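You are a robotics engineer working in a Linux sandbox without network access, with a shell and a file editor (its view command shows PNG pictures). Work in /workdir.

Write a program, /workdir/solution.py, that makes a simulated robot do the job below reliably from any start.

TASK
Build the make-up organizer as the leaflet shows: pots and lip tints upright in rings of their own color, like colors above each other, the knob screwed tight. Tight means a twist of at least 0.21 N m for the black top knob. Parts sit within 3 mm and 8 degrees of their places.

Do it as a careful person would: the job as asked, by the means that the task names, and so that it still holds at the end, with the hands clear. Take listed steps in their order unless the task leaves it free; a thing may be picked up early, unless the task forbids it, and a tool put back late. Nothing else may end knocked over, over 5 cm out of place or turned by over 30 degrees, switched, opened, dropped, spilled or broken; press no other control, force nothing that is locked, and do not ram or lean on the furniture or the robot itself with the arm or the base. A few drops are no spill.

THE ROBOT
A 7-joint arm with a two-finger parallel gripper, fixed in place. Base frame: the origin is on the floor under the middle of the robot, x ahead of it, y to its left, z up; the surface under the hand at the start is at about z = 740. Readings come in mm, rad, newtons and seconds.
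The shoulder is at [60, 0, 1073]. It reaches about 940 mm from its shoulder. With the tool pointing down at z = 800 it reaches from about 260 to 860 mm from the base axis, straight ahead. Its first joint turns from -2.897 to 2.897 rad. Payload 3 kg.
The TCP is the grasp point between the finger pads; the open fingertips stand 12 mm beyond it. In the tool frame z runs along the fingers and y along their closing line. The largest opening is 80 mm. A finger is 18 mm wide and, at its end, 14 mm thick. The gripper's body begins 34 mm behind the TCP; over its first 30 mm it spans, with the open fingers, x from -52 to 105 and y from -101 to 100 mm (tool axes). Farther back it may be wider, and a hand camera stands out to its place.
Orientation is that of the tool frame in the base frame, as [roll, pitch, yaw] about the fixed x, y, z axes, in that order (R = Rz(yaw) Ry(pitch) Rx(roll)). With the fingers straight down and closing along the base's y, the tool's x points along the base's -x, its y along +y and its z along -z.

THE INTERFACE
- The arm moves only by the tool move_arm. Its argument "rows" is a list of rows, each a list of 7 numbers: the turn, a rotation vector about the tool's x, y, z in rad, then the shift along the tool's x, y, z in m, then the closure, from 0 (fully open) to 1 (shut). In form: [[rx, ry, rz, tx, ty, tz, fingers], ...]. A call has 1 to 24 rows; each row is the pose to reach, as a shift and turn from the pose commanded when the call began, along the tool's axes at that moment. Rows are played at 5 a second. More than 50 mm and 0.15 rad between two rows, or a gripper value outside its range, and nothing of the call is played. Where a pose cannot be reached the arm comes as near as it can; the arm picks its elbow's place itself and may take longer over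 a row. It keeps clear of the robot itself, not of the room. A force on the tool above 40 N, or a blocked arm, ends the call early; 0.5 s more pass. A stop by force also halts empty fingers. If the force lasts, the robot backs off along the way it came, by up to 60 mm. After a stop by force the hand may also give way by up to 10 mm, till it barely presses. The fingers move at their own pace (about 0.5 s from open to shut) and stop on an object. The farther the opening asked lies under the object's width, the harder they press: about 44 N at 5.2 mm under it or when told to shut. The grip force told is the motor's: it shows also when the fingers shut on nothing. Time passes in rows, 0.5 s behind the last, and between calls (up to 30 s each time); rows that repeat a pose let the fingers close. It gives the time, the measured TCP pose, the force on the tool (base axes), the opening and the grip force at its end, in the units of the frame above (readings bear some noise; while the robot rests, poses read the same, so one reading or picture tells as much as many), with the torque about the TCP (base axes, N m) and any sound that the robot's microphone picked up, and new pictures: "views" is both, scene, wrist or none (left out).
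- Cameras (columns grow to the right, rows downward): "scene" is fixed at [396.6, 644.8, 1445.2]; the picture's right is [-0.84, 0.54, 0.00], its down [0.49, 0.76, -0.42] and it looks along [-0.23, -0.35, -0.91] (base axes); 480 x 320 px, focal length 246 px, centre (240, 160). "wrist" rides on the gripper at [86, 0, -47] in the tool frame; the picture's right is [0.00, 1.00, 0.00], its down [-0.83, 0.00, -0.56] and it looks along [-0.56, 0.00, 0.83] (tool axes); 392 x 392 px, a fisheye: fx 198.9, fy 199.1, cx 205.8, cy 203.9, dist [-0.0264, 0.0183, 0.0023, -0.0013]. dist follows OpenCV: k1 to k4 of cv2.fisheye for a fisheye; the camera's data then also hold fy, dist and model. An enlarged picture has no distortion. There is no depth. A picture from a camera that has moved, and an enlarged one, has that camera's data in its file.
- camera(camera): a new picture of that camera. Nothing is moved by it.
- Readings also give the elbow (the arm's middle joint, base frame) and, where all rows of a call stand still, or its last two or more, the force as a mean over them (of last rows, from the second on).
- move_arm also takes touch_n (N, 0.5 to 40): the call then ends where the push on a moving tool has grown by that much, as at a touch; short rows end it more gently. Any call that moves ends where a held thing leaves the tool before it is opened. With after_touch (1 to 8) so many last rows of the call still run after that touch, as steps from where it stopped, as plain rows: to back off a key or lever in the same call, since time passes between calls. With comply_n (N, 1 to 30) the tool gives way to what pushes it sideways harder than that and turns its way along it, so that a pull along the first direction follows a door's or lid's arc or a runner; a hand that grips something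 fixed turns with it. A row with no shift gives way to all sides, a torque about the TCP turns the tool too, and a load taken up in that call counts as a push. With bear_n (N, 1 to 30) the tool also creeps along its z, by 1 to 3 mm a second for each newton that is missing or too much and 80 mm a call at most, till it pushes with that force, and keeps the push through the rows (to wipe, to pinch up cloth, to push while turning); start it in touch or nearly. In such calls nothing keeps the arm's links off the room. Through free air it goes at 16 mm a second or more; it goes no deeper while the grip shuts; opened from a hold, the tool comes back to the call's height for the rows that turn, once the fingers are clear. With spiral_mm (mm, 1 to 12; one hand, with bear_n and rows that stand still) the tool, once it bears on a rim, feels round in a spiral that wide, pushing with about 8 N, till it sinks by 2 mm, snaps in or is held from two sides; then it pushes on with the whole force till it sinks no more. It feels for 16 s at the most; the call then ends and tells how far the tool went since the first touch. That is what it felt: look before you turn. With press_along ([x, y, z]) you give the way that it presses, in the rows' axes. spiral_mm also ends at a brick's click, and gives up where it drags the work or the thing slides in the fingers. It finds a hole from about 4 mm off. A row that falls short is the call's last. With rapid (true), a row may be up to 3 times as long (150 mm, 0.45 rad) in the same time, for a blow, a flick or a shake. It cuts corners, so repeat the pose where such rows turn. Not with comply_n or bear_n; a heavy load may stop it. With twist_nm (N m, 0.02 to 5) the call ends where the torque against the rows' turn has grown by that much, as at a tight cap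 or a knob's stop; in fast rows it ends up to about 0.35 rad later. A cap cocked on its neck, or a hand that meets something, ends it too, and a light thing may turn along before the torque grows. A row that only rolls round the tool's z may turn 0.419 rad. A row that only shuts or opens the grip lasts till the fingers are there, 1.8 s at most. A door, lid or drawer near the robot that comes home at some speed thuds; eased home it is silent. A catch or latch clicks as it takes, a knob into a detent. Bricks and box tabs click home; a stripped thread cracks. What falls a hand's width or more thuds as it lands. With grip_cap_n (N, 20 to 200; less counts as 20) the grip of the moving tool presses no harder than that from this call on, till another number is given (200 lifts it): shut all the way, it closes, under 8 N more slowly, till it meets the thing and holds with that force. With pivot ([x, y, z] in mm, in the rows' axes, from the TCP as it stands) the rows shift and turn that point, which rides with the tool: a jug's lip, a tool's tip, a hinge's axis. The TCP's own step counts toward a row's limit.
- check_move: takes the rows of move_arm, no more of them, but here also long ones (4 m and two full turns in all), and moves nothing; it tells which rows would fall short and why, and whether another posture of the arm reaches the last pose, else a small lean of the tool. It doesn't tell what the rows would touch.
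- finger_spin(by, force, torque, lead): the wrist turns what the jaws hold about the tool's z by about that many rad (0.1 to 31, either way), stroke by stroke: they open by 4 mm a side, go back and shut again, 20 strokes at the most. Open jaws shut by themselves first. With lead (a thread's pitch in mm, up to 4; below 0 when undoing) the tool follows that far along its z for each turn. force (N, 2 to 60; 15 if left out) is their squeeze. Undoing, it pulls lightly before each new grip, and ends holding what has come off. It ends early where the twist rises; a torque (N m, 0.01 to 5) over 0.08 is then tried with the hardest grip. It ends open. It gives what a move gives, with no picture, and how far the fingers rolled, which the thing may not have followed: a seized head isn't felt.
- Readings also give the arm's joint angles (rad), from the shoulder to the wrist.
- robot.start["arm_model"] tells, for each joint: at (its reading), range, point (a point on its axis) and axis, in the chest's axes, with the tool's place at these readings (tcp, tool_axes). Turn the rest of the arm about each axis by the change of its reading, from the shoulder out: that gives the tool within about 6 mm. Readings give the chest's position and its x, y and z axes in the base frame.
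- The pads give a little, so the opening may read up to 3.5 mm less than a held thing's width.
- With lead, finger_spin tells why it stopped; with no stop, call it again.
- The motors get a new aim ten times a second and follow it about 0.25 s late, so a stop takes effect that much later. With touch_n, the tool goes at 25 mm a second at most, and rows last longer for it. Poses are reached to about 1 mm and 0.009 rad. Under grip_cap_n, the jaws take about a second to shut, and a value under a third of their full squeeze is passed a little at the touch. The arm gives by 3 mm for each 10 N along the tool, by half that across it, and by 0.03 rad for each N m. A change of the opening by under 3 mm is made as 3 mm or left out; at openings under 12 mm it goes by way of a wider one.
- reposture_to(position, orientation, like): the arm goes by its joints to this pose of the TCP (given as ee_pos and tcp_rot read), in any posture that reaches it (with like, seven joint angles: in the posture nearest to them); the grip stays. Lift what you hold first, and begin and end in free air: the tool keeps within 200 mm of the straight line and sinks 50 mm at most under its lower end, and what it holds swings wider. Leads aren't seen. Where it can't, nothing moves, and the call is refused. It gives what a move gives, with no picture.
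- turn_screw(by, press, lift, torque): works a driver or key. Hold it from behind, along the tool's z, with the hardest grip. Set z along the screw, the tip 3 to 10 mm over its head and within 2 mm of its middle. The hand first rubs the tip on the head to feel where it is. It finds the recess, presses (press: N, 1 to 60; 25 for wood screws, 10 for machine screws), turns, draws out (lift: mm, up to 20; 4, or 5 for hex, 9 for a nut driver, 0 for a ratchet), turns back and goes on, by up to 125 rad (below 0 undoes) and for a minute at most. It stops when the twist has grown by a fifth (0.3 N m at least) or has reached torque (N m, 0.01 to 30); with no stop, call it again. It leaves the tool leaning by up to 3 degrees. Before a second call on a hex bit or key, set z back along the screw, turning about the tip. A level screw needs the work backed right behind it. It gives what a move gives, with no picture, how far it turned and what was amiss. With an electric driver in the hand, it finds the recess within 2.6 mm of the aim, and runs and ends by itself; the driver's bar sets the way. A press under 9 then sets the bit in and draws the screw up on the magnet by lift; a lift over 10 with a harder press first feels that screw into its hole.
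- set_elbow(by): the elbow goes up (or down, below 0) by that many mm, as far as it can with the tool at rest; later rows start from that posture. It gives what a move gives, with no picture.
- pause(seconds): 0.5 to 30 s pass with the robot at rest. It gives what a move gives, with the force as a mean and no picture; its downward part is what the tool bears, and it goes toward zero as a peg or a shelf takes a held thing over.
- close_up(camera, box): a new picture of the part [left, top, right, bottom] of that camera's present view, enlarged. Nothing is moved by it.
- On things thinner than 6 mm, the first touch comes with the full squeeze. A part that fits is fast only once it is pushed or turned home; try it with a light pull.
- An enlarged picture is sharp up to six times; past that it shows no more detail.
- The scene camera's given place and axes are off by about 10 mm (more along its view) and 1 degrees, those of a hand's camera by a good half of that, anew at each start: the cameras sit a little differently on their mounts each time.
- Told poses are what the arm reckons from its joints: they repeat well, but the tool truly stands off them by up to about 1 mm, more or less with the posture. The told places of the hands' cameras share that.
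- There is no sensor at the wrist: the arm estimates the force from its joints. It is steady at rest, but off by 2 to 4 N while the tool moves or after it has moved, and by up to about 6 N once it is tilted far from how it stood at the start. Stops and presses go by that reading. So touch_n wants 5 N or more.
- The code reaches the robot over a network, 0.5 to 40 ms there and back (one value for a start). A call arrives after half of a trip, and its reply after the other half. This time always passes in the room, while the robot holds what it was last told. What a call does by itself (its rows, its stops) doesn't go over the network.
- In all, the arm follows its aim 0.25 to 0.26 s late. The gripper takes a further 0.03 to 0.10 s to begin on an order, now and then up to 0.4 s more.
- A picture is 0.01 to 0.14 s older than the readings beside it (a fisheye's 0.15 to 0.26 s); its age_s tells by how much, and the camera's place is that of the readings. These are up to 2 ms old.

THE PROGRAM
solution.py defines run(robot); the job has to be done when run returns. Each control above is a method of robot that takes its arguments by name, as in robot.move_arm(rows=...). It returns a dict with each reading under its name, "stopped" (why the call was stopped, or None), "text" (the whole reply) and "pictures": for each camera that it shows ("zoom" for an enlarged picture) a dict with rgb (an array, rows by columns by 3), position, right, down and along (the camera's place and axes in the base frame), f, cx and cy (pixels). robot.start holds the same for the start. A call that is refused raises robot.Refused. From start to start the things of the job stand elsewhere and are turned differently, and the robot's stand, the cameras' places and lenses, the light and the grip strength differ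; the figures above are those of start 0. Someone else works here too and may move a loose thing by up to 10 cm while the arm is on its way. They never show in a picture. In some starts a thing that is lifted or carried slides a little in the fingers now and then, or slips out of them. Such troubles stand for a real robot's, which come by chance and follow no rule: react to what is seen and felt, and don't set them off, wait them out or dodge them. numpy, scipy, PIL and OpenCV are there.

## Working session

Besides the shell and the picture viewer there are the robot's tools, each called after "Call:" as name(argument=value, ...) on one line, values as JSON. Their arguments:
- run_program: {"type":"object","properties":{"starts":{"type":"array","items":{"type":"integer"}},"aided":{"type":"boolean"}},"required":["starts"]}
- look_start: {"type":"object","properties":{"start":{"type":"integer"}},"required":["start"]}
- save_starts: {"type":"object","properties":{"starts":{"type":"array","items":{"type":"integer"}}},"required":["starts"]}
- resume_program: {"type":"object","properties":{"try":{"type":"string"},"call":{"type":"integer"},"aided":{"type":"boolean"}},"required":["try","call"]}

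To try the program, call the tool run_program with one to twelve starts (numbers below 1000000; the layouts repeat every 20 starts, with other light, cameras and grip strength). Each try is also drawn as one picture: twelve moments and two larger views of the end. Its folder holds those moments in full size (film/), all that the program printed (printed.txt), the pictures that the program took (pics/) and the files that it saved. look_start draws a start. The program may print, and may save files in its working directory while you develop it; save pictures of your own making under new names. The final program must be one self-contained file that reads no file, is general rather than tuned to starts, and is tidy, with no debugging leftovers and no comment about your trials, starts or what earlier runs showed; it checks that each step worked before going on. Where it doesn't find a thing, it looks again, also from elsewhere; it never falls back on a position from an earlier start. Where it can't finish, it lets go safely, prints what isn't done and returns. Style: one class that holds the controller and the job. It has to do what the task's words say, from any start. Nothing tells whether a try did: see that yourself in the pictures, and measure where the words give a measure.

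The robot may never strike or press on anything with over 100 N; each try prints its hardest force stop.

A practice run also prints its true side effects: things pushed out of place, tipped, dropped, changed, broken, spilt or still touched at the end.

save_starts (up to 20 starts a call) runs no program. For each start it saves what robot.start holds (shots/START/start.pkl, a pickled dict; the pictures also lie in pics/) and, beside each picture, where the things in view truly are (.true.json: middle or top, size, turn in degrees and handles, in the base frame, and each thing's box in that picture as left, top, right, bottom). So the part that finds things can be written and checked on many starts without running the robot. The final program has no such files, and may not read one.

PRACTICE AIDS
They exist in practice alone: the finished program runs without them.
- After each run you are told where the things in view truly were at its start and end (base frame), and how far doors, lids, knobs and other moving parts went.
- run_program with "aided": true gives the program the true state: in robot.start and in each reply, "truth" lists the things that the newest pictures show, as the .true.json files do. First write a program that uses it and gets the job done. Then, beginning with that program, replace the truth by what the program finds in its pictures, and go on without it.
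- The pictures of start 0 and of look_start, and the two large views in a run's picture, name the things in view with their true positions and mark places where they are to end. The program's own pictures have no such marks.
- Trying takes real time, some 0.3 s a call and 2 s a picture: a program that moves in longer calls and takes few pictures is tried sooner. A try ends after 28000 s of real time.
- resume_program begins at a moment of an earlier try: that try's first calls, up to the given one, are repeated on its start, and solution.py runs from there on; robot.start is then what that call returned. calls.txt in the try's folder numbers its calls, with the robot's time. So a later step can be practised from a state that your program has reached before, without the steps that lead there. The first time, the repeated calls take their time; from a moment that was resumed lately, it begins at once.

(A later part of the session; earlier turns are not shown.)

```bash
cd /workdir && wc -l src/*.py dev/*.py && cat dev/build.sh && cat src/a_geom.py src/b_model.py
```

```text
   167 src/a_geom.py
   155 src/b_model.py
   213 src/c_hand.py
   180 src/d_vision.py
   193 src/e_find.py
   145 src/f_plan.py
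   202 src/g_job.py
     2 dev/c0.py
    19 dev/e1.py
    32 dev/e2.py
    20 dev/e3.py
    37 dev/fit0.py
    51 dev/lib0.py
    11 dev/mont.py
    45 dev/off.py
     9 dev/show.py
    93 dev/wrap.py
    23 dev/x1.py
    21 dev/x2.py
    14 dev/x3.py
     9 dev/x4.py
     8 dev/x5.py
    17 dev/x6.py
    40 dev/x7.py
    41 dev/x8.py
    36 dev/xl.py
  1783 total
#!/bin/bash
# build.sh [final | state.pkl]
cd /workdir; cat src/*.py > solution.py
[ "$1" = final ] && exit
cat dev/wrap.py >> solution.py
[ -n "$1" ] && python -c "import base64,zlib;print('RESUME=%r'%base64.b64encode(zlib.compress(open('$1','rb').read())))" >> solution.py
python -m py_compile solution.py
"""Builds the make-up organizer: rails, dividers, pots, tier, collar, knob and lip tints.

Lengths are in mm, angles in rad. The job is planned in the site frame: its origin lies on the
work board under the middle of the organizer, x points away from the robot and z up.
"""
from types import SimpleNamespace as Record

import cv2
import numpy as np
from scipy import ndimage
from scipy.spatial.transform import Rotation

UP = np.array([0.0, 0.0, 1.0])


# ---------------------------------------------------------------- geometry

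def pose(position=(0, 0, 0), rotation=np.eye(3)):
    """One pose, or many."""
    matrix = np.zeros(np.broadcast_shapes(np.shape(position)[:-1], np.shape(rotation)[:-2]) + (4, 4))
    matrix[..., :3, :3], matrix[..., :3, 3], matrix[..., 3, 3] = rotation, position, 1
    return matrix


def turn(vector):
    return Rotation.from_rotvec(vector).as_matrix()


def turn_of(rotation):
    return Rotation.from_matrix(rotation).as_rotvec()


def yaw(angle):
    c, s = np.cos(angle), np.sin(angle)
    return np.array([[c, -s, 0], [s, c, 0], [0, 0, 1]])


def nudge(x):
    """The pose for six numbers: a shift and a rotation vector."""
    return pose(x[:3], turn(x[3:6]))


def inv(matrix):
    return pose(-matrix[:3, 3] @ matrix[:3, :3], matrix[:3, :3].T)


def carry(matrix, points):
    """The points as moved by a pose, or by each of many poses."""
    moved = np.asarray(points) @ np.swapaxes(matrix[..., :3, :3], -1, -2)
    return moved + (matrix[:3, 3] if matrix.ndim == 2 else matrix[..., None, :3, 3])


def unit(vector):
    return vector / np.maximum(np.linalg.norm(vector, axis=-1, keepdims=True), 1e-9)


def wrap(angle, middle=0.0):
    return (angle - middle + np.pi) % (2 * np.pi) + middle - np.pi


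def swing(a, b):
    """The smallest rotation that takes the unit vector a to b."""
    axis = np.cross(a, b)
    if np.linalg.norm(axis) < 1e-7 and a @ b < 0:
        axis = 1e-9 * unit(np.cross(a, [0.3, 0.8, 0.5]))
    return turn(axis / max(np.linalg.norm(axis), 1e-12) * np.arctan2(np.linalg.norm(axis), a @ b))


def downward(heading, lean=0.0):
    """Tool axes with the fingers down and the camera facing heading; a lean lifts the camera."""
    return yaw(heading) @ turn([0, lean, 0]) @ np.diag([-1.0, 1.0, -1.0])


def block(x, y, z, angle=0.0, rounding=0.0):
    """A solid from its three ranges, turned about the z axis, with rounded upright edges."""
    middle = yaw(angle)[:2, :2] @ [np.mean(x), np.mean(y)]
    return [*middle, angle, np.ptp(x) / 2, np.ptp(y) / 2, rounding, min(z), max(z)]


def drum(x, y, radius, z):
    return [x, y, 0.0, radius, radius, radius, min(z), max(z)]


def in_solids(points, solids):
    """The x and y of each point in the axes of each solid."""
    dx, dy = points[:, None, 0] - solids[:, 0], points[:, None, 1] - solids[:, 1]
    c, s = np.cos(solids[:, 2]), np.sin(solids[:, 2])
    return dx * c + dy * s, dy * c - dx * s


def beside(points, solids):
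    """The level distance of each point from each solid's outline, negative inside."""
    x, y = in_solids(points, solids)
    x, y = abs(x) - solids[:, 3] + solids[:, 5], abs(y) - solids[:, 4] + solids[:, 5]
    return np.hypot(x.clip(0), y.clip(0)) + np.minimum(np.maximum(x, y), 0) - solids[:, 5]


def free_run(eye, points, solids):
    """The share of the way from the eye to each point that lies before the first solid."""
    solids = np.asarray(solids, float)
    half = np.c_[solids[:, 3:5] - 0.2 * solids[:, 5:6], (solids[:, 7] - solids[:, 6]) / 2] - 0.2
    enter, leave = 0.0, np.inf
    for size, start, end in zip(half.T, *[(*in_solids(p, solids), p[:, 2:] - solids[:, 6:].mean(1))
                                          for p in (eye[None], points)]):
        ray = np.where(abs(end - start) < 1e-9, 1e-9, end - start)
        a, b = (-size - start) / ray, (size - start) / ray
        enter, leave = np.maximum(enter, np.minimum(a, b)), np.minimum(leave, np.maximum(a, b))
    return np.where(leave > enter, enter, np.inf).min(1)


def gaps(points, solids, cap=15.0):
    """The distance of each point from the nearest solid, all taken to reach down to the floor."""
    flat = points.reshape(-1, 3)
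    low, high = flat.min(0) - cap, flat.max(0) + cap
    x, y, z = flat.T.copy()
    nearest = np.full(len(flat), cap)
    for solid in np.asarray(solids, float):
        span = abs(yaw(solid[2])[:2, :2]) @ solid[3:5]
        if solid[7] > low[2] and (solid[:2] + span > low[:2]).all() and (solid[:2] - span < high[:2]).all():
            near = np.flatnonzero((z < solid[7] + cap) & (abs(x - solid[0]) < span[0] + cap)
                                  & (abs(y - solid[1]) < span[1] + cap))
            side, above = beside(flat[near], solid[None])[:, 0], z[near] - solid[7]
            gap = np.hypot(side.clip(0), above.clip(0)) + np.maximum(side, above).clip(None, 0)
            nearest[near] = np.minimum(nearest[near], gap)
    return nearest.reshape(points.shape[:-1])


def circle(count):
    angles = (np.arange(count) + 0.37) * 2 * np.pi / count
    return np.c_[np.cos(angles), np.sin(angles)]


def rectangle(length, width):
    return np.array([[1, -1], [1, 1], [-1, 1], [-1, -1]]) * [length / 2, width / 2]


def lattice(*axes):
    return np.stack(np.meshgrid(*axes, indexing='ij'), -1).reshape(-1, len(axes)).astype(float)


def shell(x, y, z, spacing):
    """Points on the faces of a box."""
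    points = lattice(*[np.linspace(*r, int(np.ceil(np.ptp(r) / spacing)) + 1) for r in (x, y, z)])
    return points[((points == points.min(0)) | (points == points.max(0))).any(1)]


def raised(matrix, height):
    return pose((0, 0, height)) @ matrix


def between(start, end, shares):
    spin = turn_of(end[:3, :3] @ start[:3, :3].T)
    return [pose(start[:3, 3] + s * (end[:3, 3] - start[:3, 3]), turn(s * spin) @ start[:3, :3]) for s in shares]


def apart(a, b):
    """The distance and the angle between two poses."""
    return np.linalg.norm(a[:3, 3] - b[:3, 3]), np.linalg.norm(turn_of(a[:3, :3] @ b[:3, :3].T))


def robust_step(jacobian, misses, prior, scale):
    """The step that explains the misses, outliers aside, and keeps prior + step near to zero."""
    step = np.zeros(len(prior))
    for _ in range(4):
        weighed = jacobian.T / (1 + ((jacobian @ step - misses) / scale) ** 2) / scale ** 2
        step = np.linalg.solve(weighed @ jacobian + np.eye(len(prior)), weighed @ misses - prior)
    return step


# ---------------------------------------------------------------- colors and shapes

COLORS = ('red', 'pink', 'purple', 'orange', 'white', 'black', 'brass', 'walnut', 'wood', 'plain')
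WOOD, PLAIN = COLORS.index('wood'), COLORS.index('plain')
# The way in Lab space in which each ring color stands out from wood; all else is told by lightness.
CONTRAST = np.array([(0, 0.95, -0.3), (0, 0.45, -0.9), (0, 0.5, -0.86), (0, 0.75, 0.65)] + [(1, 0, 0)] * 6)


def likeness(rgb):
    """How well each pixel goes with each of COLORS, from -1 to 1."""
    hue, strength, light = cv2.split(cv2.cvtColor(rgb, cv2.COLOR_RGB2HSV))
    hue = (hue + 180) % 360 - 180

    def over(value, limit, soft):
        return np.clip((value - limit) / soft, -1, 1)

    def hues(low, high):
        return np.minimum(over(hue, low, 4), over(high, hue, 4))

    def every(*tests):
        return np.min(tests, 0)

    lit = over(light, 0.1, 0.04)
    glare = every(over(light, 0.85, 0.05), over(0.3, strength, 0.1)).clip(None, 0.2)
    maps = [np.maximum(glare, every(hues(-16, 11), over(strength, 0.55, 0.12), lit)),
            np.maximum(glare, every(hues(-78, 3), over(strength, 0.04, 0.03), over(0.66, strength, 0.08),
                                    over(light, 0.22, 0.08))),
            np.maximum(glare, every(hues(-110, -55), over(strength, 0.3, 0.1), lit)),
            np.maximum(glare, every(hues(12, 55), over(strength + (light - 0.8).clip(0), 0.66, 0.08),
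                                    over(light, 0.25, 0.08))),
            every(over(np.where(abs(hue - 10) < 60, 0.36, 0.14), strength, 0.08), over(light, 0.2, 0.08)),
            np.max([over(0.14, light, 0.05), over(0.25, strength, 0.1).clip(None, -0.2),
                    every(hues(-180, -60), over(0.4, strength, 0.1), over(0.5, light, 0.1)).clip(None, 0.5)], 0),
            np.maximum(glare, every(hues(10, 62), over(strength, 0.7, 0.1), lit)),
            np.maximum(every(hues(0, 27), over(0.5, light, 0.1)), -lit)]
    return np.dstack(maps + [0 * hue] * 2).astype(np.float32)


def lathe(outline, profile, at=(0, 0)):
    """Edge and surface samples of a body. The profile gives, from the bottom up, rows of the
    outline's scale, the height, and the color of the face that follows."""
    scale, height = np.array([row[:2] for row in profile], float).T
    nodes = np.dstack([scale[:, None, None] * outline + at, np.tile(height[:, None], len(outline))])
    ahead = np.roll(nodes, -1, 1)
    area = np.cross(ahead[1:] - nodes[:-1], nodes[1:] - ahead[:-1]) / 2
    normal = unit(area)
    color = np.tile([[COLORS.index(row[2])] for row in profile[:-1]], len(outline))
    outer = np.tile(np.diff(height)[:, None] > -1e-6, len(outline))
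    faces = np.dstack([normal, color, outer])
    edges = []
    for group in ((nodes[1:-1], ahead[1:-1], faces[1:], faces[:-1]),
                  (nodes[:-1], nodes[1:], np.roll(faces, 1, 1), faces)):
        for start, end, left, right in zip(*[a.reshape(-1, a.shape[-1]) for a in group]):
            along, bend = unit(end - start), left[:3] @ right[:3]
            fold = left[3] != right[3] or bend < 0.5 and np.cross(left[:3], right[:3]) @ along > 0
            if fold or bend < 0.9999:
                count = int(np.clip(np.linalg.norm(end - start) / 2.5, 4 if len(outline) == 4 else 1, 30))
                edges += [[*(start + share * (end - start)), *along, *left[:4], *right[:4], fold, left[4] * right[4]]
                          for share in np.linspace(0, 1, count + 2)[1:-1]]
    size = (np.linalg.norm(area, axis=2) * (color < WOOD)).ravel()
    count = int(size.sum() / 4)
    i, j = np.divmod(np.searchsorted(np.cumsum(size), (np.arange(count) + 0.5) * 4), len(outline))
    u, v = np.random.default_rng(0).random((2, count, 1))
    points = (nodes[i, j] * u + ahead[i, j] * (1 - u)) * v + (nodes[i + 1, j] * u + ahead[i + 1, j] * (1 - u)) * (1 - v)
    return np.array(edges), np.c_[points, normal[i, j], color[i, j]]


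def shape(*bodies, signed=False):
    """Bodies put together. A signed shape is of light wood and rings, lit from above."""
    edges, skin = [np.vstack(samples) for samples in zip(*bodies)]
    if signed:
        edges = edges[(edges[:, 9] != WOOD) | (edges[:, 8] > 0.9)]
    skin = skin[np.random.default_rng(0).permutation(len(skin))[:220]]
    return Record(points=edges[:, :3], along=edges[:, 3:6], left=edges[:, 6:10], right=edges[:, 10:14],
                  fold=edges[:, 14] > 0, outer=edges[:, 15] > 0, signed=signed,
                  skin=skin[:, :3], normals=skin[:, 3:6], colors=skin[:, 6].astype(int))


def slab(length, width, z, color, at=(0, 0)):
    return lathe(rectangle(length, width), [(0, z[0], color), (1, z[0], color), (1, z[1], color), (0, z[1])], at)


# ---------------------------------------------------------------- the kit

TABLE, PLATE, TIER_SEAT, TENON_TOP, ROD_TOP = -12.0, 14.0, 66.0, 88.0, 114.0
CORNERS = {'red': (-1, -1), 'purple': (-1, 1), 'pink': (1, -1), 'orange': (1, 1)}
QUARTERS = np.arange(4) * np.pi / 2
POT_RING, TINT_RING = 42.4, 32.0
ROUND = circle(40)

BASE_BLOCKS = [block((-90.2, 90.2), (-90.2, 90.2), (0, PLATE)), block((-7, 7), (-7, 7), (0, TENON_TOP))] + [
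    block(x, y, (0, top), angle) for angle in QUARTERS for x, y, top in (
        ((77.4, 90), (77.4, 90), 46.5), ((3.2, 13.4), (3.2, 13.4), TIER_SEAT + 0.7),
        ((60.9, 72.2), (3.15, 7.7), 26.3), ((60.9, 72.2), (-7.7, -3.15), 26.3))]
BASE_SOLIDS = BASE_BLOCKS + [drum(0, 0, 3, (0, ROD_TOP))] + [
    block(x, (71.3 * side, 77.4 * side), (0, 46.5), angle)
    for angle in QUARTERS for side in (1, -1) for x in ((73.3, 78.4), (84.6, 90))]
BASE = shape(*[slab(*(abs(yaw(b[2])[:2, :2]) @ b[3:5] * 2), b[6:], 'wood', b[:2]) for b in BASE_BLOCKS],
             *[lathe(ROUND, [(0, PLATE, 'plain'), (24.9, PLATE, c), (24.9, 18.9, c), (21.2, 18.9, c),
                             (21.2, 14.5, c), (0, 14.5)], np.multiply(at, POT_RING)) for c, at in CORNERS.items()],
             signed=True)
# The work board with its tint rack, its pin and the holders of the rails and dividers.
BOARD_SOLIDS = [block((-2000, 2000), (-2000, 2000), (-100, TABLE)), block((-157.5, 157.5), (-275, 275), (TABLE, 0)),
                block((-152, -120), (-94, 94), (0, 20)), drum(135, 38, 4, (0, 12)),
                block((-124, -55), (137, 258), (0, 12)), block((0, 130), (137, 258), (0, 12))]
HOLDERS = {'rail': [(65.5, y) for y in (145, 180, 215, 250)], 'divider': [(-89.5, y) for y in (145, 180, 215, 250)]}
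ZONES = [(70, -220), (-130, -250), (-170, 0), (-60, 190), (140, 30)]
OUTSKIRTS = [(-40, 380), (-40, -420)]
SURE = 0.38
STANCES = ('place', 'stand', 'lie', 'upend')


# For each kind: the stretch of its z axis along which the pads may press, the height of its middle
# when in place, the height at which it enters that place, and the slant from which it rights itself.
KINDS = {'rail': ((-15, 15), PLATE + 15, 46.5, 0), 'divider': ((-23, 23), PLATE + 23, TIER_SEAT + 0.7, 0),
         'pot': ((-14, 15), PLATE + 16, 19.0, 0.3), 'tier': ((-7, 11), TIER_SEAT + 11, TENON_TOP, 0),
         'collar': ((-7, 7), TENON_TOP + 7, ROD_TOP, 0.45), 'knob': ((-6.5, 6.7), TENON_TOP + 26, ROD_TOP, 0.3),
         'tint': ((-33, 34), TIER_SEAT + 39, TIER_SEAT + 18.2, 0)}


def kit():
    """The parts in the leaflet's order. The origin of each is its middle; width is that of the place to grip."""
    def part(kind, color, size, width, *bodies):
        stretch, level, entry, slant = KINDS[kind]
        return Record(kind=kind, color=color, name=f'{color} {kind}', size=np.array(size, float), width=width,
                      shape=shape(*bodies, signed=kind == 'tier'), stretch=stretch, level=level, entry=entry,
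                      slant=slant, flat=kind in ('rail', 'divider'), round=kind not in ('rail', 'divider', 'tier'),
                      pose=None, seen=None, done=False)

    def turned(kind, color, diameter, height, profile):
        return part(kind, color, (diameter, diameter, height), diameter,
                    lathe(ROUND, [(r, z - height / 2, *rest) for r, z, *rest in profile]))

    parts = [part('rail', 'walnut', (152, 5, 30), 5, slab(152, 5, (-15, 15), 'walnut')) for _ in range(4)]
    parts += [part('divider', 'white', (69, 5, 46), 5, slab(69, 5, (-23, 23), 'white')) for _ in range(4)]
    parts += [turned('pot', c, 40, 32, [(0, 0, 'white'), (18.2, 0, 'white'), (20, 1.8, 'white'), (20, 19.5, c),
                                        (20, 31, c), (19.2, 32, c), (0, 32)]) for c in CORNERS]
    parts.append(part(
        'tier', 'purple', (125, 125, 22), 33.4,
        lathe(circle(60), [(0, -11, 'wood'), (62.5, -11, 'wood'), (62.5, -7, 'wood'), (0, -7)]),
        lathe(ROUND, [(16.7, -7, 'wood'), (16.7, 11, 'wood'), (0, 11)]),
        lathe(rectangle(15.2, 15.2), [(1.1, 11, 'wood'), (1, 11, 'plain'), (0, 11)]),
        *[lathe(ROUND, [(0, -7, 'plain'), (13.5, -7, c), (13.5, 7.2, c), (10.3, 7.2, c), (10.3, 0)],
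                np.multiply(at, TINT_RING)) for c, at in CORNERS.items()]))
    parts[-1].name = 'tier'
    parts.append(turned('collar', 'brass', 22, 14, [(0, 0, 'plain'), (3.5, 0, 'brass'), (11, 0, 'brass'),
                                                    (11, 14, 'brass'), (3.5, 14, 'plain'), (0, 14)]))
    parts.append(turned('knob', 'black', 30, 24, [
        (0, 0, 'black'), (11.7, 0, 'black'), (11.7, 3, 'black'), (15, 5.5, 'black'), (15, 18.7, 'black'),
        (14.3, 19.9, 'black'), (7.4, 24, 'black'), (0, 24)]))
    parts += [turned('tint', c, 19, 70, [(0, 0, 'black'), (8.2, 0, 'black'), (9.45, 1.3, 'black'), (9.45, 26.2, 'plain'),
                                         (9.5, 31.1, c), (9.5, 69, c), (8.3, 70, c), (0, 70)]) for c in CORNERS]
    return parts
```

```bash
cd /workdir && cat src/c_hand.py src/d_vision.py
```

```text
# ---------------------------------------------------------------- the hand

CAMERA, VIEW = np.array([86.0, 0, -47]), np.array([-0.56, 0, 0.83])
HAND_BODY = np.vstack([
    shell((-28, 28), (-104, 104), (-100, -33), 9)[::2], shell((-28, 28), (-104, 104), (-34, -32), 6),
    shell((-54, -28), (-18, 18), (-80, -40), 6), shell((-46, 46), (-94, 46), (-190, -105), 22),
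    carry(pose((91, 0, -61), turn([0, -0.59, 0])), shell((-14.5, 14.5), (-14.5, 14.5), (-14.5, 14.5), 6)),
    carry(pose((55, 0, -77), turn([0, -0.43, 0])), shell((-28, 28), (-9, 9), (-8, 8), 7))])


def hand_points(opening):
    """Points on the hand, in the tool frame."""
    finger = shell((-9.5, 9.5), (0, 14), (-33, 12), 4.8)
    finger[:, 1] = opening / 2 + finger[:, 1] * np.interp(finger[:, 2], (-20, -3), (26 / 14, 1))
    return np.vstack([finger, finger * [1, -1, 1], HAND_BODY])


def hand_solids(opening):
    """What of the hand stands in its camera's view, in the tool frame."""
    half = opening / 2
    return [block((-26, 26), (-102, 102), (-100, -32))] + [
        block((-11.5, 11.5), np.multiply(y, side), z) for side in (1, -1)
        for y, z in (((half - 1, half + 21), (-11, 14)), ((half + 3, half + 29), (-34, -7)))]


class Organizer:
    """The controller and the job. A step that goes wrong raises RuntimeError and is tried anew."""

    def __init__(self, robot):
        self.robot = robot
        self.reading = robot.start
        self.site = pose((0, 0, 752))
        self.mount = np.eye(4)
        self.aim = self.tool()
        self.opening = 80.0
        self.fixtures = []
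        self.parts = kit()
        self.tier = next(part for part in self.parts if part.kind == 'tier')
        self.held = self.grip = None
        self.random = np.random.default_rng(0)

    # ------------------------------------------------------------ the arm

    def tool(self):
        rotation = Rotation.from_euler('xyz', self.reading['tcp_rot']).as_matrix()
        return inv(self.site) @ pose(self.reading['ee_pos'], rotation)

    def set_site(self, site):
        self.aim = inv(site) @ self.site @ self.aim
        self.site = site

    def shoulder(self):
        start = self.robot.start
        return carry(inv(self.site), np.add(start['chest position'], start['arm_model']['point'][0]))

    def arm_at(self, angles):
        """The tool's pose, the joints' axes and points on them, for each row of joint angles."""
        model = self.robot.start['arm_model']
        frame = inv(self.site) @ pose(np.tile(self.robot.start['chest position'], (len(angles), 1)))
        axes, points = [], []
        for change, axis, point in zip((angles - model['at']).T, model['axis'], model['point']):
            axes.append(frame[:, :3, :3] @ axis)
            points.append(frame[:, :3, :3] @ point + frame[:, :3, 3])
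            rotation = turn(np.outer(change, unit(np.array(axis))))
            frame = frame @ pose(point - rotation @ point, rotation)
        return frame @ pose(model['tcp'], np.transpose(model['tool_axes'])), np.stack(axes, 1), np.stack(points, 1)

    def postures(self, tools):
        """Elbow-up joint angles for the tool poses, and how far each keeps from the arm's limits."""
        tools = np.asarray(tools)
        limits = np.array(self.robot.start['arm_model']['range'])
        outward = (tools[:, :3, 3] - 200 * tools[:, :3, 2] - self.shoulder()) @ self.site[:3, :3].T
        across = tools[:, :3, 1] @ self.site[:3, :3].T
        angles = np.tile([0, 0.4, 0, 2.0, 0, 0.9, 0], (len(tools), 1))
        angles[:, 0] = np.arctan2(outward[:, 1], outward[:, 0])
        angles[:, 6] = wrap(angles[:, 0] - np.arctan2(-across[:, 0], across[:, 1]), limits[6].mean())
        ease = np.array([1, 1, 0.3, 1, 0.6, 1, 1])
        for _ in range(16):
            now, axes, points = self.arm_at(angles)
            miss = np.c_[(tools - now)[:, :3, 3] / 300, turn_of(tools[:, :3, :3] @ now[:, :3, :3].swapaxes(1, 2))]
            effect = np.dstack([np.cross(axes, now[:, None, :3, 3] - points) / 300, axes]) * ease[:, None]
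            step = ease * (effect @ np.linalg.solve(effect.swapaxes(1, 2) @ effect + 1e-4 * np.eye(6), miss[..., None]))[..., 0]
            angles += step / np.maximum(1, abs(step).max(1, keepdims=True) / 0.4)
        margins = np.c_[angles - limits[:, 0], limits[:, 1] - angles + [0, 0, 0, 0.1, 0, 0, 0], angles[:, 3] - 0.5,
                        1 - abs(angles[:, 2]), 2 - abs(angles[:, 4])]
        return angles, np.where(abs(miss).max(1) < 1e-3, margins.min(1), -1)

    def rows(self, poses):
        steps = inv(self.aim) @ np.asarray(poses)
        closure = np.full(len(steps), np.clip(1 - self.opening / 80, 0, 1))
        return np.c_[turn_of(steps[:, :3, :3]), steps[:, :3, 3] / 1000, closure].tolist()

    def play(self, poses, **options):
        """Plays the poses as rows and tells whether a touch, if one was asked for, ended them."""
        for first in range(0, len(poses), 20):
            way = np.array([self.aim, *poses[first:first + 20]])
            self.reading = self.robot.move_arm(rows=self.rows(way[1:]), views='none', **options)
            stopped, tool = self.reading['stopped'], self.tool()
            self.aim = way[-1]
            if stopped:
                fine = [p for a, b in zip(way, way[1:]) for p in between(a, b, np.linspace(0, 1, 21))]
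                self.aim = min(fine, key=lambda p: np.dot(apart(p, tool), (1, 50)))
            distance, angle = apart(self.aim, tool)
            if distance > (8 if options else 4) or angle > 0.04:
                self.aim = tool
            if self.held and self.reading['opening'] < self.grip.opening - 2.5:
                lost, self.held = self.held, None
                lost.seen = (tool @ inv(self.grip.pose))[:3, 3]
                raise RuntimeError(f'the {lost.name} slipped out of the fingers')
            if stopped and 'as much as was asked' in stopped:
                return True
            if stopped or 'out of reach' in self.reading['text']:
                raise RuntimeError(f'a move was cut short: {stopped or "out of reach"}')
        return False

    def line(self, end, step=40.0, start=None):
        start = self.aim if start is None else start
        distance, angle = apart(start, end)
        count = int(max(distance / step, angle / 0.14)) + 1
        return between(start, end, np.arange(1, count + 1) / count)

    def go(self, end, step=40.0, rest=1, **options):
        return self.play(self.line(end, step) + [end] * rest, **options)

    def set_jaws(self, opening):
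        self.opening = opening
        self.play([self.aim] * 3)

    def settle(self, goal, lever=0.0):
        """Brings the tool to the goal in spite of the joints' friction, by coming in from the same
        side again and again. The lever is how far from the tool an error of angle matters."""
        side = np.cross(UP, unit(goal[:3, 3] - self.shoulder()))
        offset = pose(2 * side + 7 * UP, turn(0.016 * UP + 0.012 * np.cross(side, UP)))
        aim = goal
        for _ in range(5):
            away = pose(aim[:3, 3] + offset[:3, 3], offset[:3, :3] @ aim[:3, :3])
            self.play(self.line(away) + [away] + between(away, aim, (0.5, 0.85, 1, 1)))
            tool = self.tool()
            shift, spin = (goal - tool)[:3, 3], turn_of(goal[:3, :3] @ tool[:3, :3].T)
            if np.linalg.norm(shift[:2] + lever * np.cross(spin, -UP)[:2] / 3) < 0.25 and abs(spin[2]) * lever < 0.25:
                break
            aim = pose(self.aim[:3, 3] + 0.8 * shift, turn(0.8 * spin) @ self.aim[:3, :3])

    def route(self, start, end):
        """The poses of a way up, across over all that stands there, and down."""
        distance, angle = apart(start, end)
        (first, last), _ = self.postures([start, end])
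        count = int(max(distance / 20, abs(last - first).max() / 0.09, angle / 0.09)) + 2
        shares = (1 - np.cos(np.linspace(0, np.pi, count + 1)))[:, None] / 2
        way = self.arm_at(first + shares * (last - first))[0]
        way[:, :3, 3] = start[:3, 3] + shares * (end - start)[:3, 3]
        way[0], way[-1] = start, end
        points = carry(way, self.load_points(max(self.opening, self.reading['opening'])))
        lifts = np.zeros(len(way))
        floor = 55 if self.held else 85
        while (low := (gaps(points + lifts[:, None, None] * UP, self.obstacles(self.held), 14).min(1) < 14)
               | (points[..., 2].min(1) + lifts < floor)).any():
            lifts += 6 * low
        heights = ndimage.maximum_filter1d(way[:, 2, 3] + lifts, 3)
        way[:, 2, 3] = np.minimum(np.maximum.accumulate(heights), np.maximum.accumulate(heights[::-1])[::-1])
        return [*way, end]

    def travel(self, end, opening=None):
        way = self.route(self.aim, end)
        if opening is not None:
            self.go(way[0], rest=0)
            self.opening = opening
            way = self.route(self.aim, end)
        poses = []
        for stop in way[:-1]:
            poses += self.line(stop, start=poses[-1] if poses else None)
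        self.play(poses + [poses[-1]] + self.line(end, 25, poses[-1]) + [end] * 2)

    def reachable(self, *tools):
        """Whether the robot itself finds that it can go through these poses."""
        way = []
        for end in tools:
            route = self.route(way[-1] if way else self.aim, end)
            way += [route[k] for k in np.linspace(0, len(route) - 2, 6).astype(int)] + [end]
        try:
            return 'short' not in self.robot.check_move(rows=self.rows(way))['text']
        except self.robot.Refused:
            return False

    # ------------------------------------------------------------ what stands in the way

    @staticmethod
    def solids_of(part, placed):
        """Upright solids that hold the part at the given pose."""
        x, y, z = placed[:3, 3]
        if part.kind == 'tier' and placed[2, 2] > 0.98:
            rings = carry(placed, [(*np.multiply(at, TINT_RING), 0) for at in CORNERS.values()])
            return [drum(x, y, 62.5, (z - 11, z - 7)), drum(x, y, 16.7, (z - 7, z + 11))] + [
                drum(*ring[:2], 13.5, (z - 7, z + 7.2)) for ring in rings]
        points = carry(placed, part.shape.points)
        heights = points[:, 2].min(), points[:, 2].max()
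        if not part.flat and abs(placed[2, 2]) > 0.9:
            return [drum(x, y, np.linalg.norm(points[:, :2] - (x, y), axis=1).max(), heights)]
        along = placed[:, 0 if part.flat else 2]
        angle = np.arctan2(along[1], along[0])
        local = points @ yaw(angle)
        return [block(*[(v.min(), v.max()) for v in local.T[:2]], heights, angle)]

    def obstacles(self, *but):
        return self.fixtures + [solid for part in self.parts if part.pose is not None
                                and not any(part is other for other in but) for solid in self.solids_of(part, part.pose)]

    def load_points(self, opening):
        """Points on the hand and on what it holds, in the tool frame."""
        points = hand_points(opening)
        return np.vstack([points, carry(inv(self.grip.pose), self.held.shape.points[::2])]) if self.held else points

    # ------------------------------------------------------------ pictures

    def develop(self, shot, wrist=True):
        rgb = shot['rgb'].astype(np.float32) / 255
        axes = Rotation.from_matrix(np.c_[shot['right'], shot['down'], shot['along']]).as_matrix()
        return Record(told=pose(shot['position'], axes), focal=shot['f'], centre=np.array([shot['cx'], shot['cy']]),
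                      lab=cv2.GaussianBlur(cv2.cvtColor(rgb, cv2.COLOR_RGB2Lab), (0, 0), 0.7),
                      likeness=likeness(cv2.GaussianBlur(rgb, (0, 0), 0.9)), size=np.array(rgb.shape[1::-1]),
                      tool=self.site @ self.tool() if wrist else None, opening=self.reading['opening'], tweak=np.eye(4))

    def eye(self, picture):
        """The pose of the camera that took the picture."""
        mount = np.eye(4) if picture.tool is None else self.mount
        return inv(self.site) @ picture.told @ mount @ picture.tweak

    def snap(self, target, radius):
        """An enlarged picture, by the hand camera, of a ball round the target."""
        lens = self.robot.start['pictures']['wrist']
        camera = self.tool() @ pose(CAMERA, np.c_[(0, 1, 0), np.cross(unit(VIEW), (0, 1, 0)), unit(VIEW)]) @ self.mount
        ray = carry(inv(camera), target)
        middle = [lens['cx'], lens['cy']] + lens['f'] * unit(ray[:2]) * np.arccos(unit(ray)[2])
        half = np.clip(lens['f'] * np.arctan2(radius, np.linalg.norm(ray)), 33, 130)
        middle = np.clip(middle, half, np.array(lens['rgb'].shape[1::-1]) - half)
        box = [int(side) for side in (*(middle - half), *(middle + half))]
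        return self.develop(self.robot.close_up(camera='wrist', box=box)['pictures']['zoom'])

    def sight(self, picture, points, solids):
        """The share of the way to each point that neither the solids nor the hand block."""
        eye = self.eye(picture)[:3, 3]
        share = free_run(eye, points, solids) if len(solids) else np.full(len(points), np.inf)
        if picture.tool is not None:
            tool = inv(picture.tool) @ self.site
            share = np.minimum(share, free_run(carry(tool, eye), carry(tool, points), hand_solids(picture.opening)))
        return share

    def views(self, pictures, solids):
        """The pictures, each with its camera's pose and the depth at which known things hide the rest."""
        views = []
        for picture in pictures:
            eye = self.eye(picture)
            rays = (lattice(*[np.arange(2, side + 2, 4) for side in picture.size]) - picture.centre) / picture.focal
            depth = self.sight(picture, carry(eye, np.c_[rays, np.ones(len(rays))]), solids)
            views.append(Record(**vars(picture), eye=eye, depth=depth.reshape(-(-picture.size // 4))))
        return views

    @staticmethod
    def sample(view, points, colors):
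        """The likeness of the pixels at which the points appear to their colors, and which are in view."""
        local = carry(inv(view.eye), points)
        pixels = local[..., :2] / local[..., 2:].clip(1) * view.focal + view.centre
        seen = ((pixels >= 0) & (pixels < view.size)).all(-1) & (local[..., 2] > 1)
        u, v = np.moveaxis((pixels * seen[..., None]).astype(int), -1, 0)
        return view.likeness[v, u, colors], seen & (local[..., 2] < view.depth[u // 4, v // 4] + 4)

    # ------------------------------------------------------------ finding by color

    def seeds(self, color, views, axes, count):
        """Points of a lattice that show the color from all sides."""
        points = lattice(*axes)
        values, seen = np.array([self.sample(view, points, COLORS.index(color)) for view in views]).swapaxes(0, 1)
        votes = ((values * seen).sum(0) / (seen.sum(0) + 1)).reshape([len(axis) for axis in axes])
        votes = ndimage.gaussian_filter(votes.clip(0), 1).ravel()
        found = []
        while len(found) < count and votes.max() > 0.06:
            found.append(points[votes.argmax()])
            votes[np.linalg.norm(points - found[-1], axis=1) < 24] = 0
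        return found

    def match(self, form, poses, views):
        """For each pose, how well the shape's colors are met on it and missed next to it."""
        points = carry(poses, form.skin[:110])
        normals = form.normals[:110] @ poses[:, :3, :3].swapaxes(1, 2)
        sums = np.zeros((4, len(poses)))
        for view in views:
            facing = (unit(view.eye[:3, 3] - points) * normals).sum(-1)
            inside, seen = self.sample(view, points, form.colors[:110])
            outside, clear = self.sample(view, points + 5 * normals, form.colors[:110])
            seen, clear = seen * facing.clip(0), clear * (abs(facing) < 0.35)
            sums += [(inside * seen).sum(1), seen.sum(1), (outside.clip(0) * clear).sum(1), clear.sum(1)]
        sunk = (gaps(points, BOARD_SOLIDS[:2]).min(1) + 2).clip(None, 0)
        return sums[0] / (sums[1] + 6) - 0.7 * sums[2] / (sums[3] + 6) + sunk / 15

    def search(self, form, poses, views, shift, spin):
        """The best match that a shrinking random search finds from the given poses."""
        for scale in (1, 1, 0.7, 0.5, 0.35, 0.25):
            noise = self.random.normal(size=(2, 70, 3)) * scale
            parents = poses[np.arange(70) % len(poses)]
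            poses = np.vstack([poses, pose(parents[:, :3, 3] + noise[0] * shift, turn(noise[1] * spin) @ parents[:, :3, :3])])
            scores = self.match(form, poses, views)
            poses = poses[np.argsort(-scores)[:5]]
        return scores.max(), poses[0]

    # ------------------------------------------------------------ measuring by edges

    def measure(self, picture, form, placed, reach, solids, colored=False):
        """Looks for the shape's edges within reach of where they are expected. Gives the points, the
        way across each edge, how far that way it was found, its slack, and how many were in view."""
        eye = self.eye(picture)
        points, local = carry(placed, form.points), carry(inv(placed), eye[:3, 3])
        rays = unit(local - form.points)
        left, right = (rays * form.left[:, :3]).sum(1), (rays * form.right[:, :3]).sum(1)
        outline = (left * right < 0) & form.outer
        fold = form.fold & (np.minimum(left, right) > 0.12)
        on_left = np.where(outline, left > 0, form.left[:, 2] > form.right[:, 2])
        inner, outer = [np.where(on_left, a[:, 3], b[:, 3]).astype(int)
                        for a, b in ((form.left, form.right), (form.right, form.left))]
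        if form.signed:
            inner = np.where(outline, np.minimum(inner, outer), inner)
        camera = carry(inv(eye), points)
        pixels = camera[:, :2] / camera[:, 2:].clip(1) * picture.focal + picture.centre
        use = (outline & (inner < WOOD) if colored else outline | fold) & (camera[:, 2] > 20)
        use = np.flatnonzero(use & ((pixels > 4) & (pixels < picture.size - 4)).all(1))
        use = use[self.sight(picture, points[use], solids) > 1]
        if not len(use):
            return Record(points=np.zeros((0, 3)), across=np.zeros((0, 3)), miss=np.zeros(0), slack=np.zeros(0), count=0)
        points, camera, pixels, outline, inner, outer = [a[use] for a in (points, camera, pixels, outline, inner, outer)]
        across = unit(np.cross(form.along[use], rays[use])) * np.where(on_left[use], 1, -1)[:, None] @ placed[:3, :3].T
        slope = (across @ eye[:3, :3])[:, :2]
        normal, scale = unit(slope), picture.focal / camera[:, 2] / np.linalg.norm(slope, axis=1)
        span = np.maximum(reach * scale, 2)
        steps = np.arange(-np.ceil(span.max()) - 3, np.ceil(span.max()) + 3.1, 0.5)
        spots = pixels[:, None] + steps[:, None] * normal[:, None] - 0.5
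        profile = sum(cv2.remap(picture.lab, (spots + k * normal[:, None, ::-1] * [1, -1]).astype(np.float32), None,
                                cv2.INTER_LINEAR, borderMode=cv2.BORDER_REPLICATE) for k in (-1, 0, 1)) / 3
        change = profile[:, :-2] - profile[:, 2:]
        if form.signed:
            strength = (change * CONTRAST[np.where(outline, inner, WOOD)][:, None]).sum(2)
            favor = 1
        else:
            strength = np.linalg.norm(change, axis=2)
            u, v = np.moveaxis(np.clip(spots + 0.5, 0, picture.size - 1).astype(int), -1, 0)
            own = picture.likeness[v, u, inner[:, None]] - ~outline[:, None] * picture.likeness[v, u, outer[:, None]]
            favor = np.exp(0.6 * (np.roll(own, 5, 1) - np.roll(own, -5, 1)))[:, 2:-2]
        before, here, after = strength[:, :-2], strength[:, 1:-1], strength[:, 2:]
        offsets = steps[2:-2] / span[:, None]
        score = ((here >= before) & (here > after) & (here > 1.5) & (abs(offsets) <= 1)) * here * favor * np.exp(-offsets ** 2)
        best = np.arange(len(use)), score.argmax(1)
        shift = steps[2:-2][best[1]] + (before - after)[best] / 4 / np.minimum((before - 2 * here + after)[best], -1e-6)
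        found = score[best] > 0
        return Record(points=points[found], across=across[found], miss=(shift / scale)[found],
                      slack=np.hypot(0.35, 0.6 / scale)[found], count=len(use))

    @staticmethod
    def leverage(edges, frame):
        """How a shift along, and a turn about, the axes of the frame moves the edges."""
        across = edges.across @ frame[:3, :3]
        return np.c_[across, np.cross(carry(inv(frame), edges.points), across)]

    def fit(self, form, start, pictures, solids, freedom, reaches=(3, 2, 1.2, 1), axes=np.eye(3)):
        """Moves the shape onto its edges, held back by its freedom along and about the axes.
        Gives its pose and the share of its edges that the pictures bear out."""
        state, placed = np.zeros(6), start
        for reach in reaches:
            edges = [self.measure(picture, form, placed, reach, solids) for picture in pictures]
            miss, slack = [np.concatenate([getattr(e, name) for e in edges]) for name in ('miss', 'slack')]
            effect = np.vstack([self.leverage(e, pose(placed[:3, 3], axes)) for e in edges]) * freedom
            step = robust_step(effect, miss, state, slack * max(1, reach / 1.2))
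            state += step
            shift, spin = (state * freedom).reshape(2, 3) @ axes.T
            placed = pose(start[:3, 3] + shift, turn(spin) @ start[:3, :3])
        return placed, np.exp(-((effect @ step - miss) / slack) ** 2).sum() / (sum(e.count for e in edges) + 10)

    def calibrate(self, pictures):
        """Fits the base's place and the camera's seat on the hand to pictures from several sides."""
        freedom = np.r_[9, 9, 9, 0.003, 0.003, 0.05, 6, 6, 8, 0.01, 0.01, 0.01, [0.3, 0.3, 0.3, 1e-3, 1e-3, 1e-3] * len(pictures)]
        state, site, mount = np.zeros(len(freedom)), self.site, self.mount
        for reach in (10, 8, 6, 4, 3, 2, 1.5, 1.2, 1.2):
            edges = [self.measure(p, BASE, np.eye(4), reach, BASE_SOLIDS, reach > 3) for p in pictures]
            effect = np.vstack([np.c_[self.leverage(e, np.eye(4)),
                                      np.kron(np.r_[1, np.eye(len(pictures))[k]], -self.leverage(e, self.eye(p)))]
                                for k, (e, p) in enumerate(zip(edges, pictures))]) * freedom
            miss, slack = [np.concatenate([getattr(e, name) for e in edges]) for name in ('miss', 'slack')]
            state += robust_step(effect, miss, state, slack * max(1, reach / 1.2))
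            changes = [nudge(x) for x in (state * freedom).reshape(-1, 6)]
            self.set_site(site @ changes[0])
            self.mount = mount @ changes[1]
            for picture, tweak in zip(pictures, changes[2:]):
                picture.tweak = tweak
        return np.exp(-(miss / slack) ** 2).sum() / (sum(e.count for e in edges) + 10)
```

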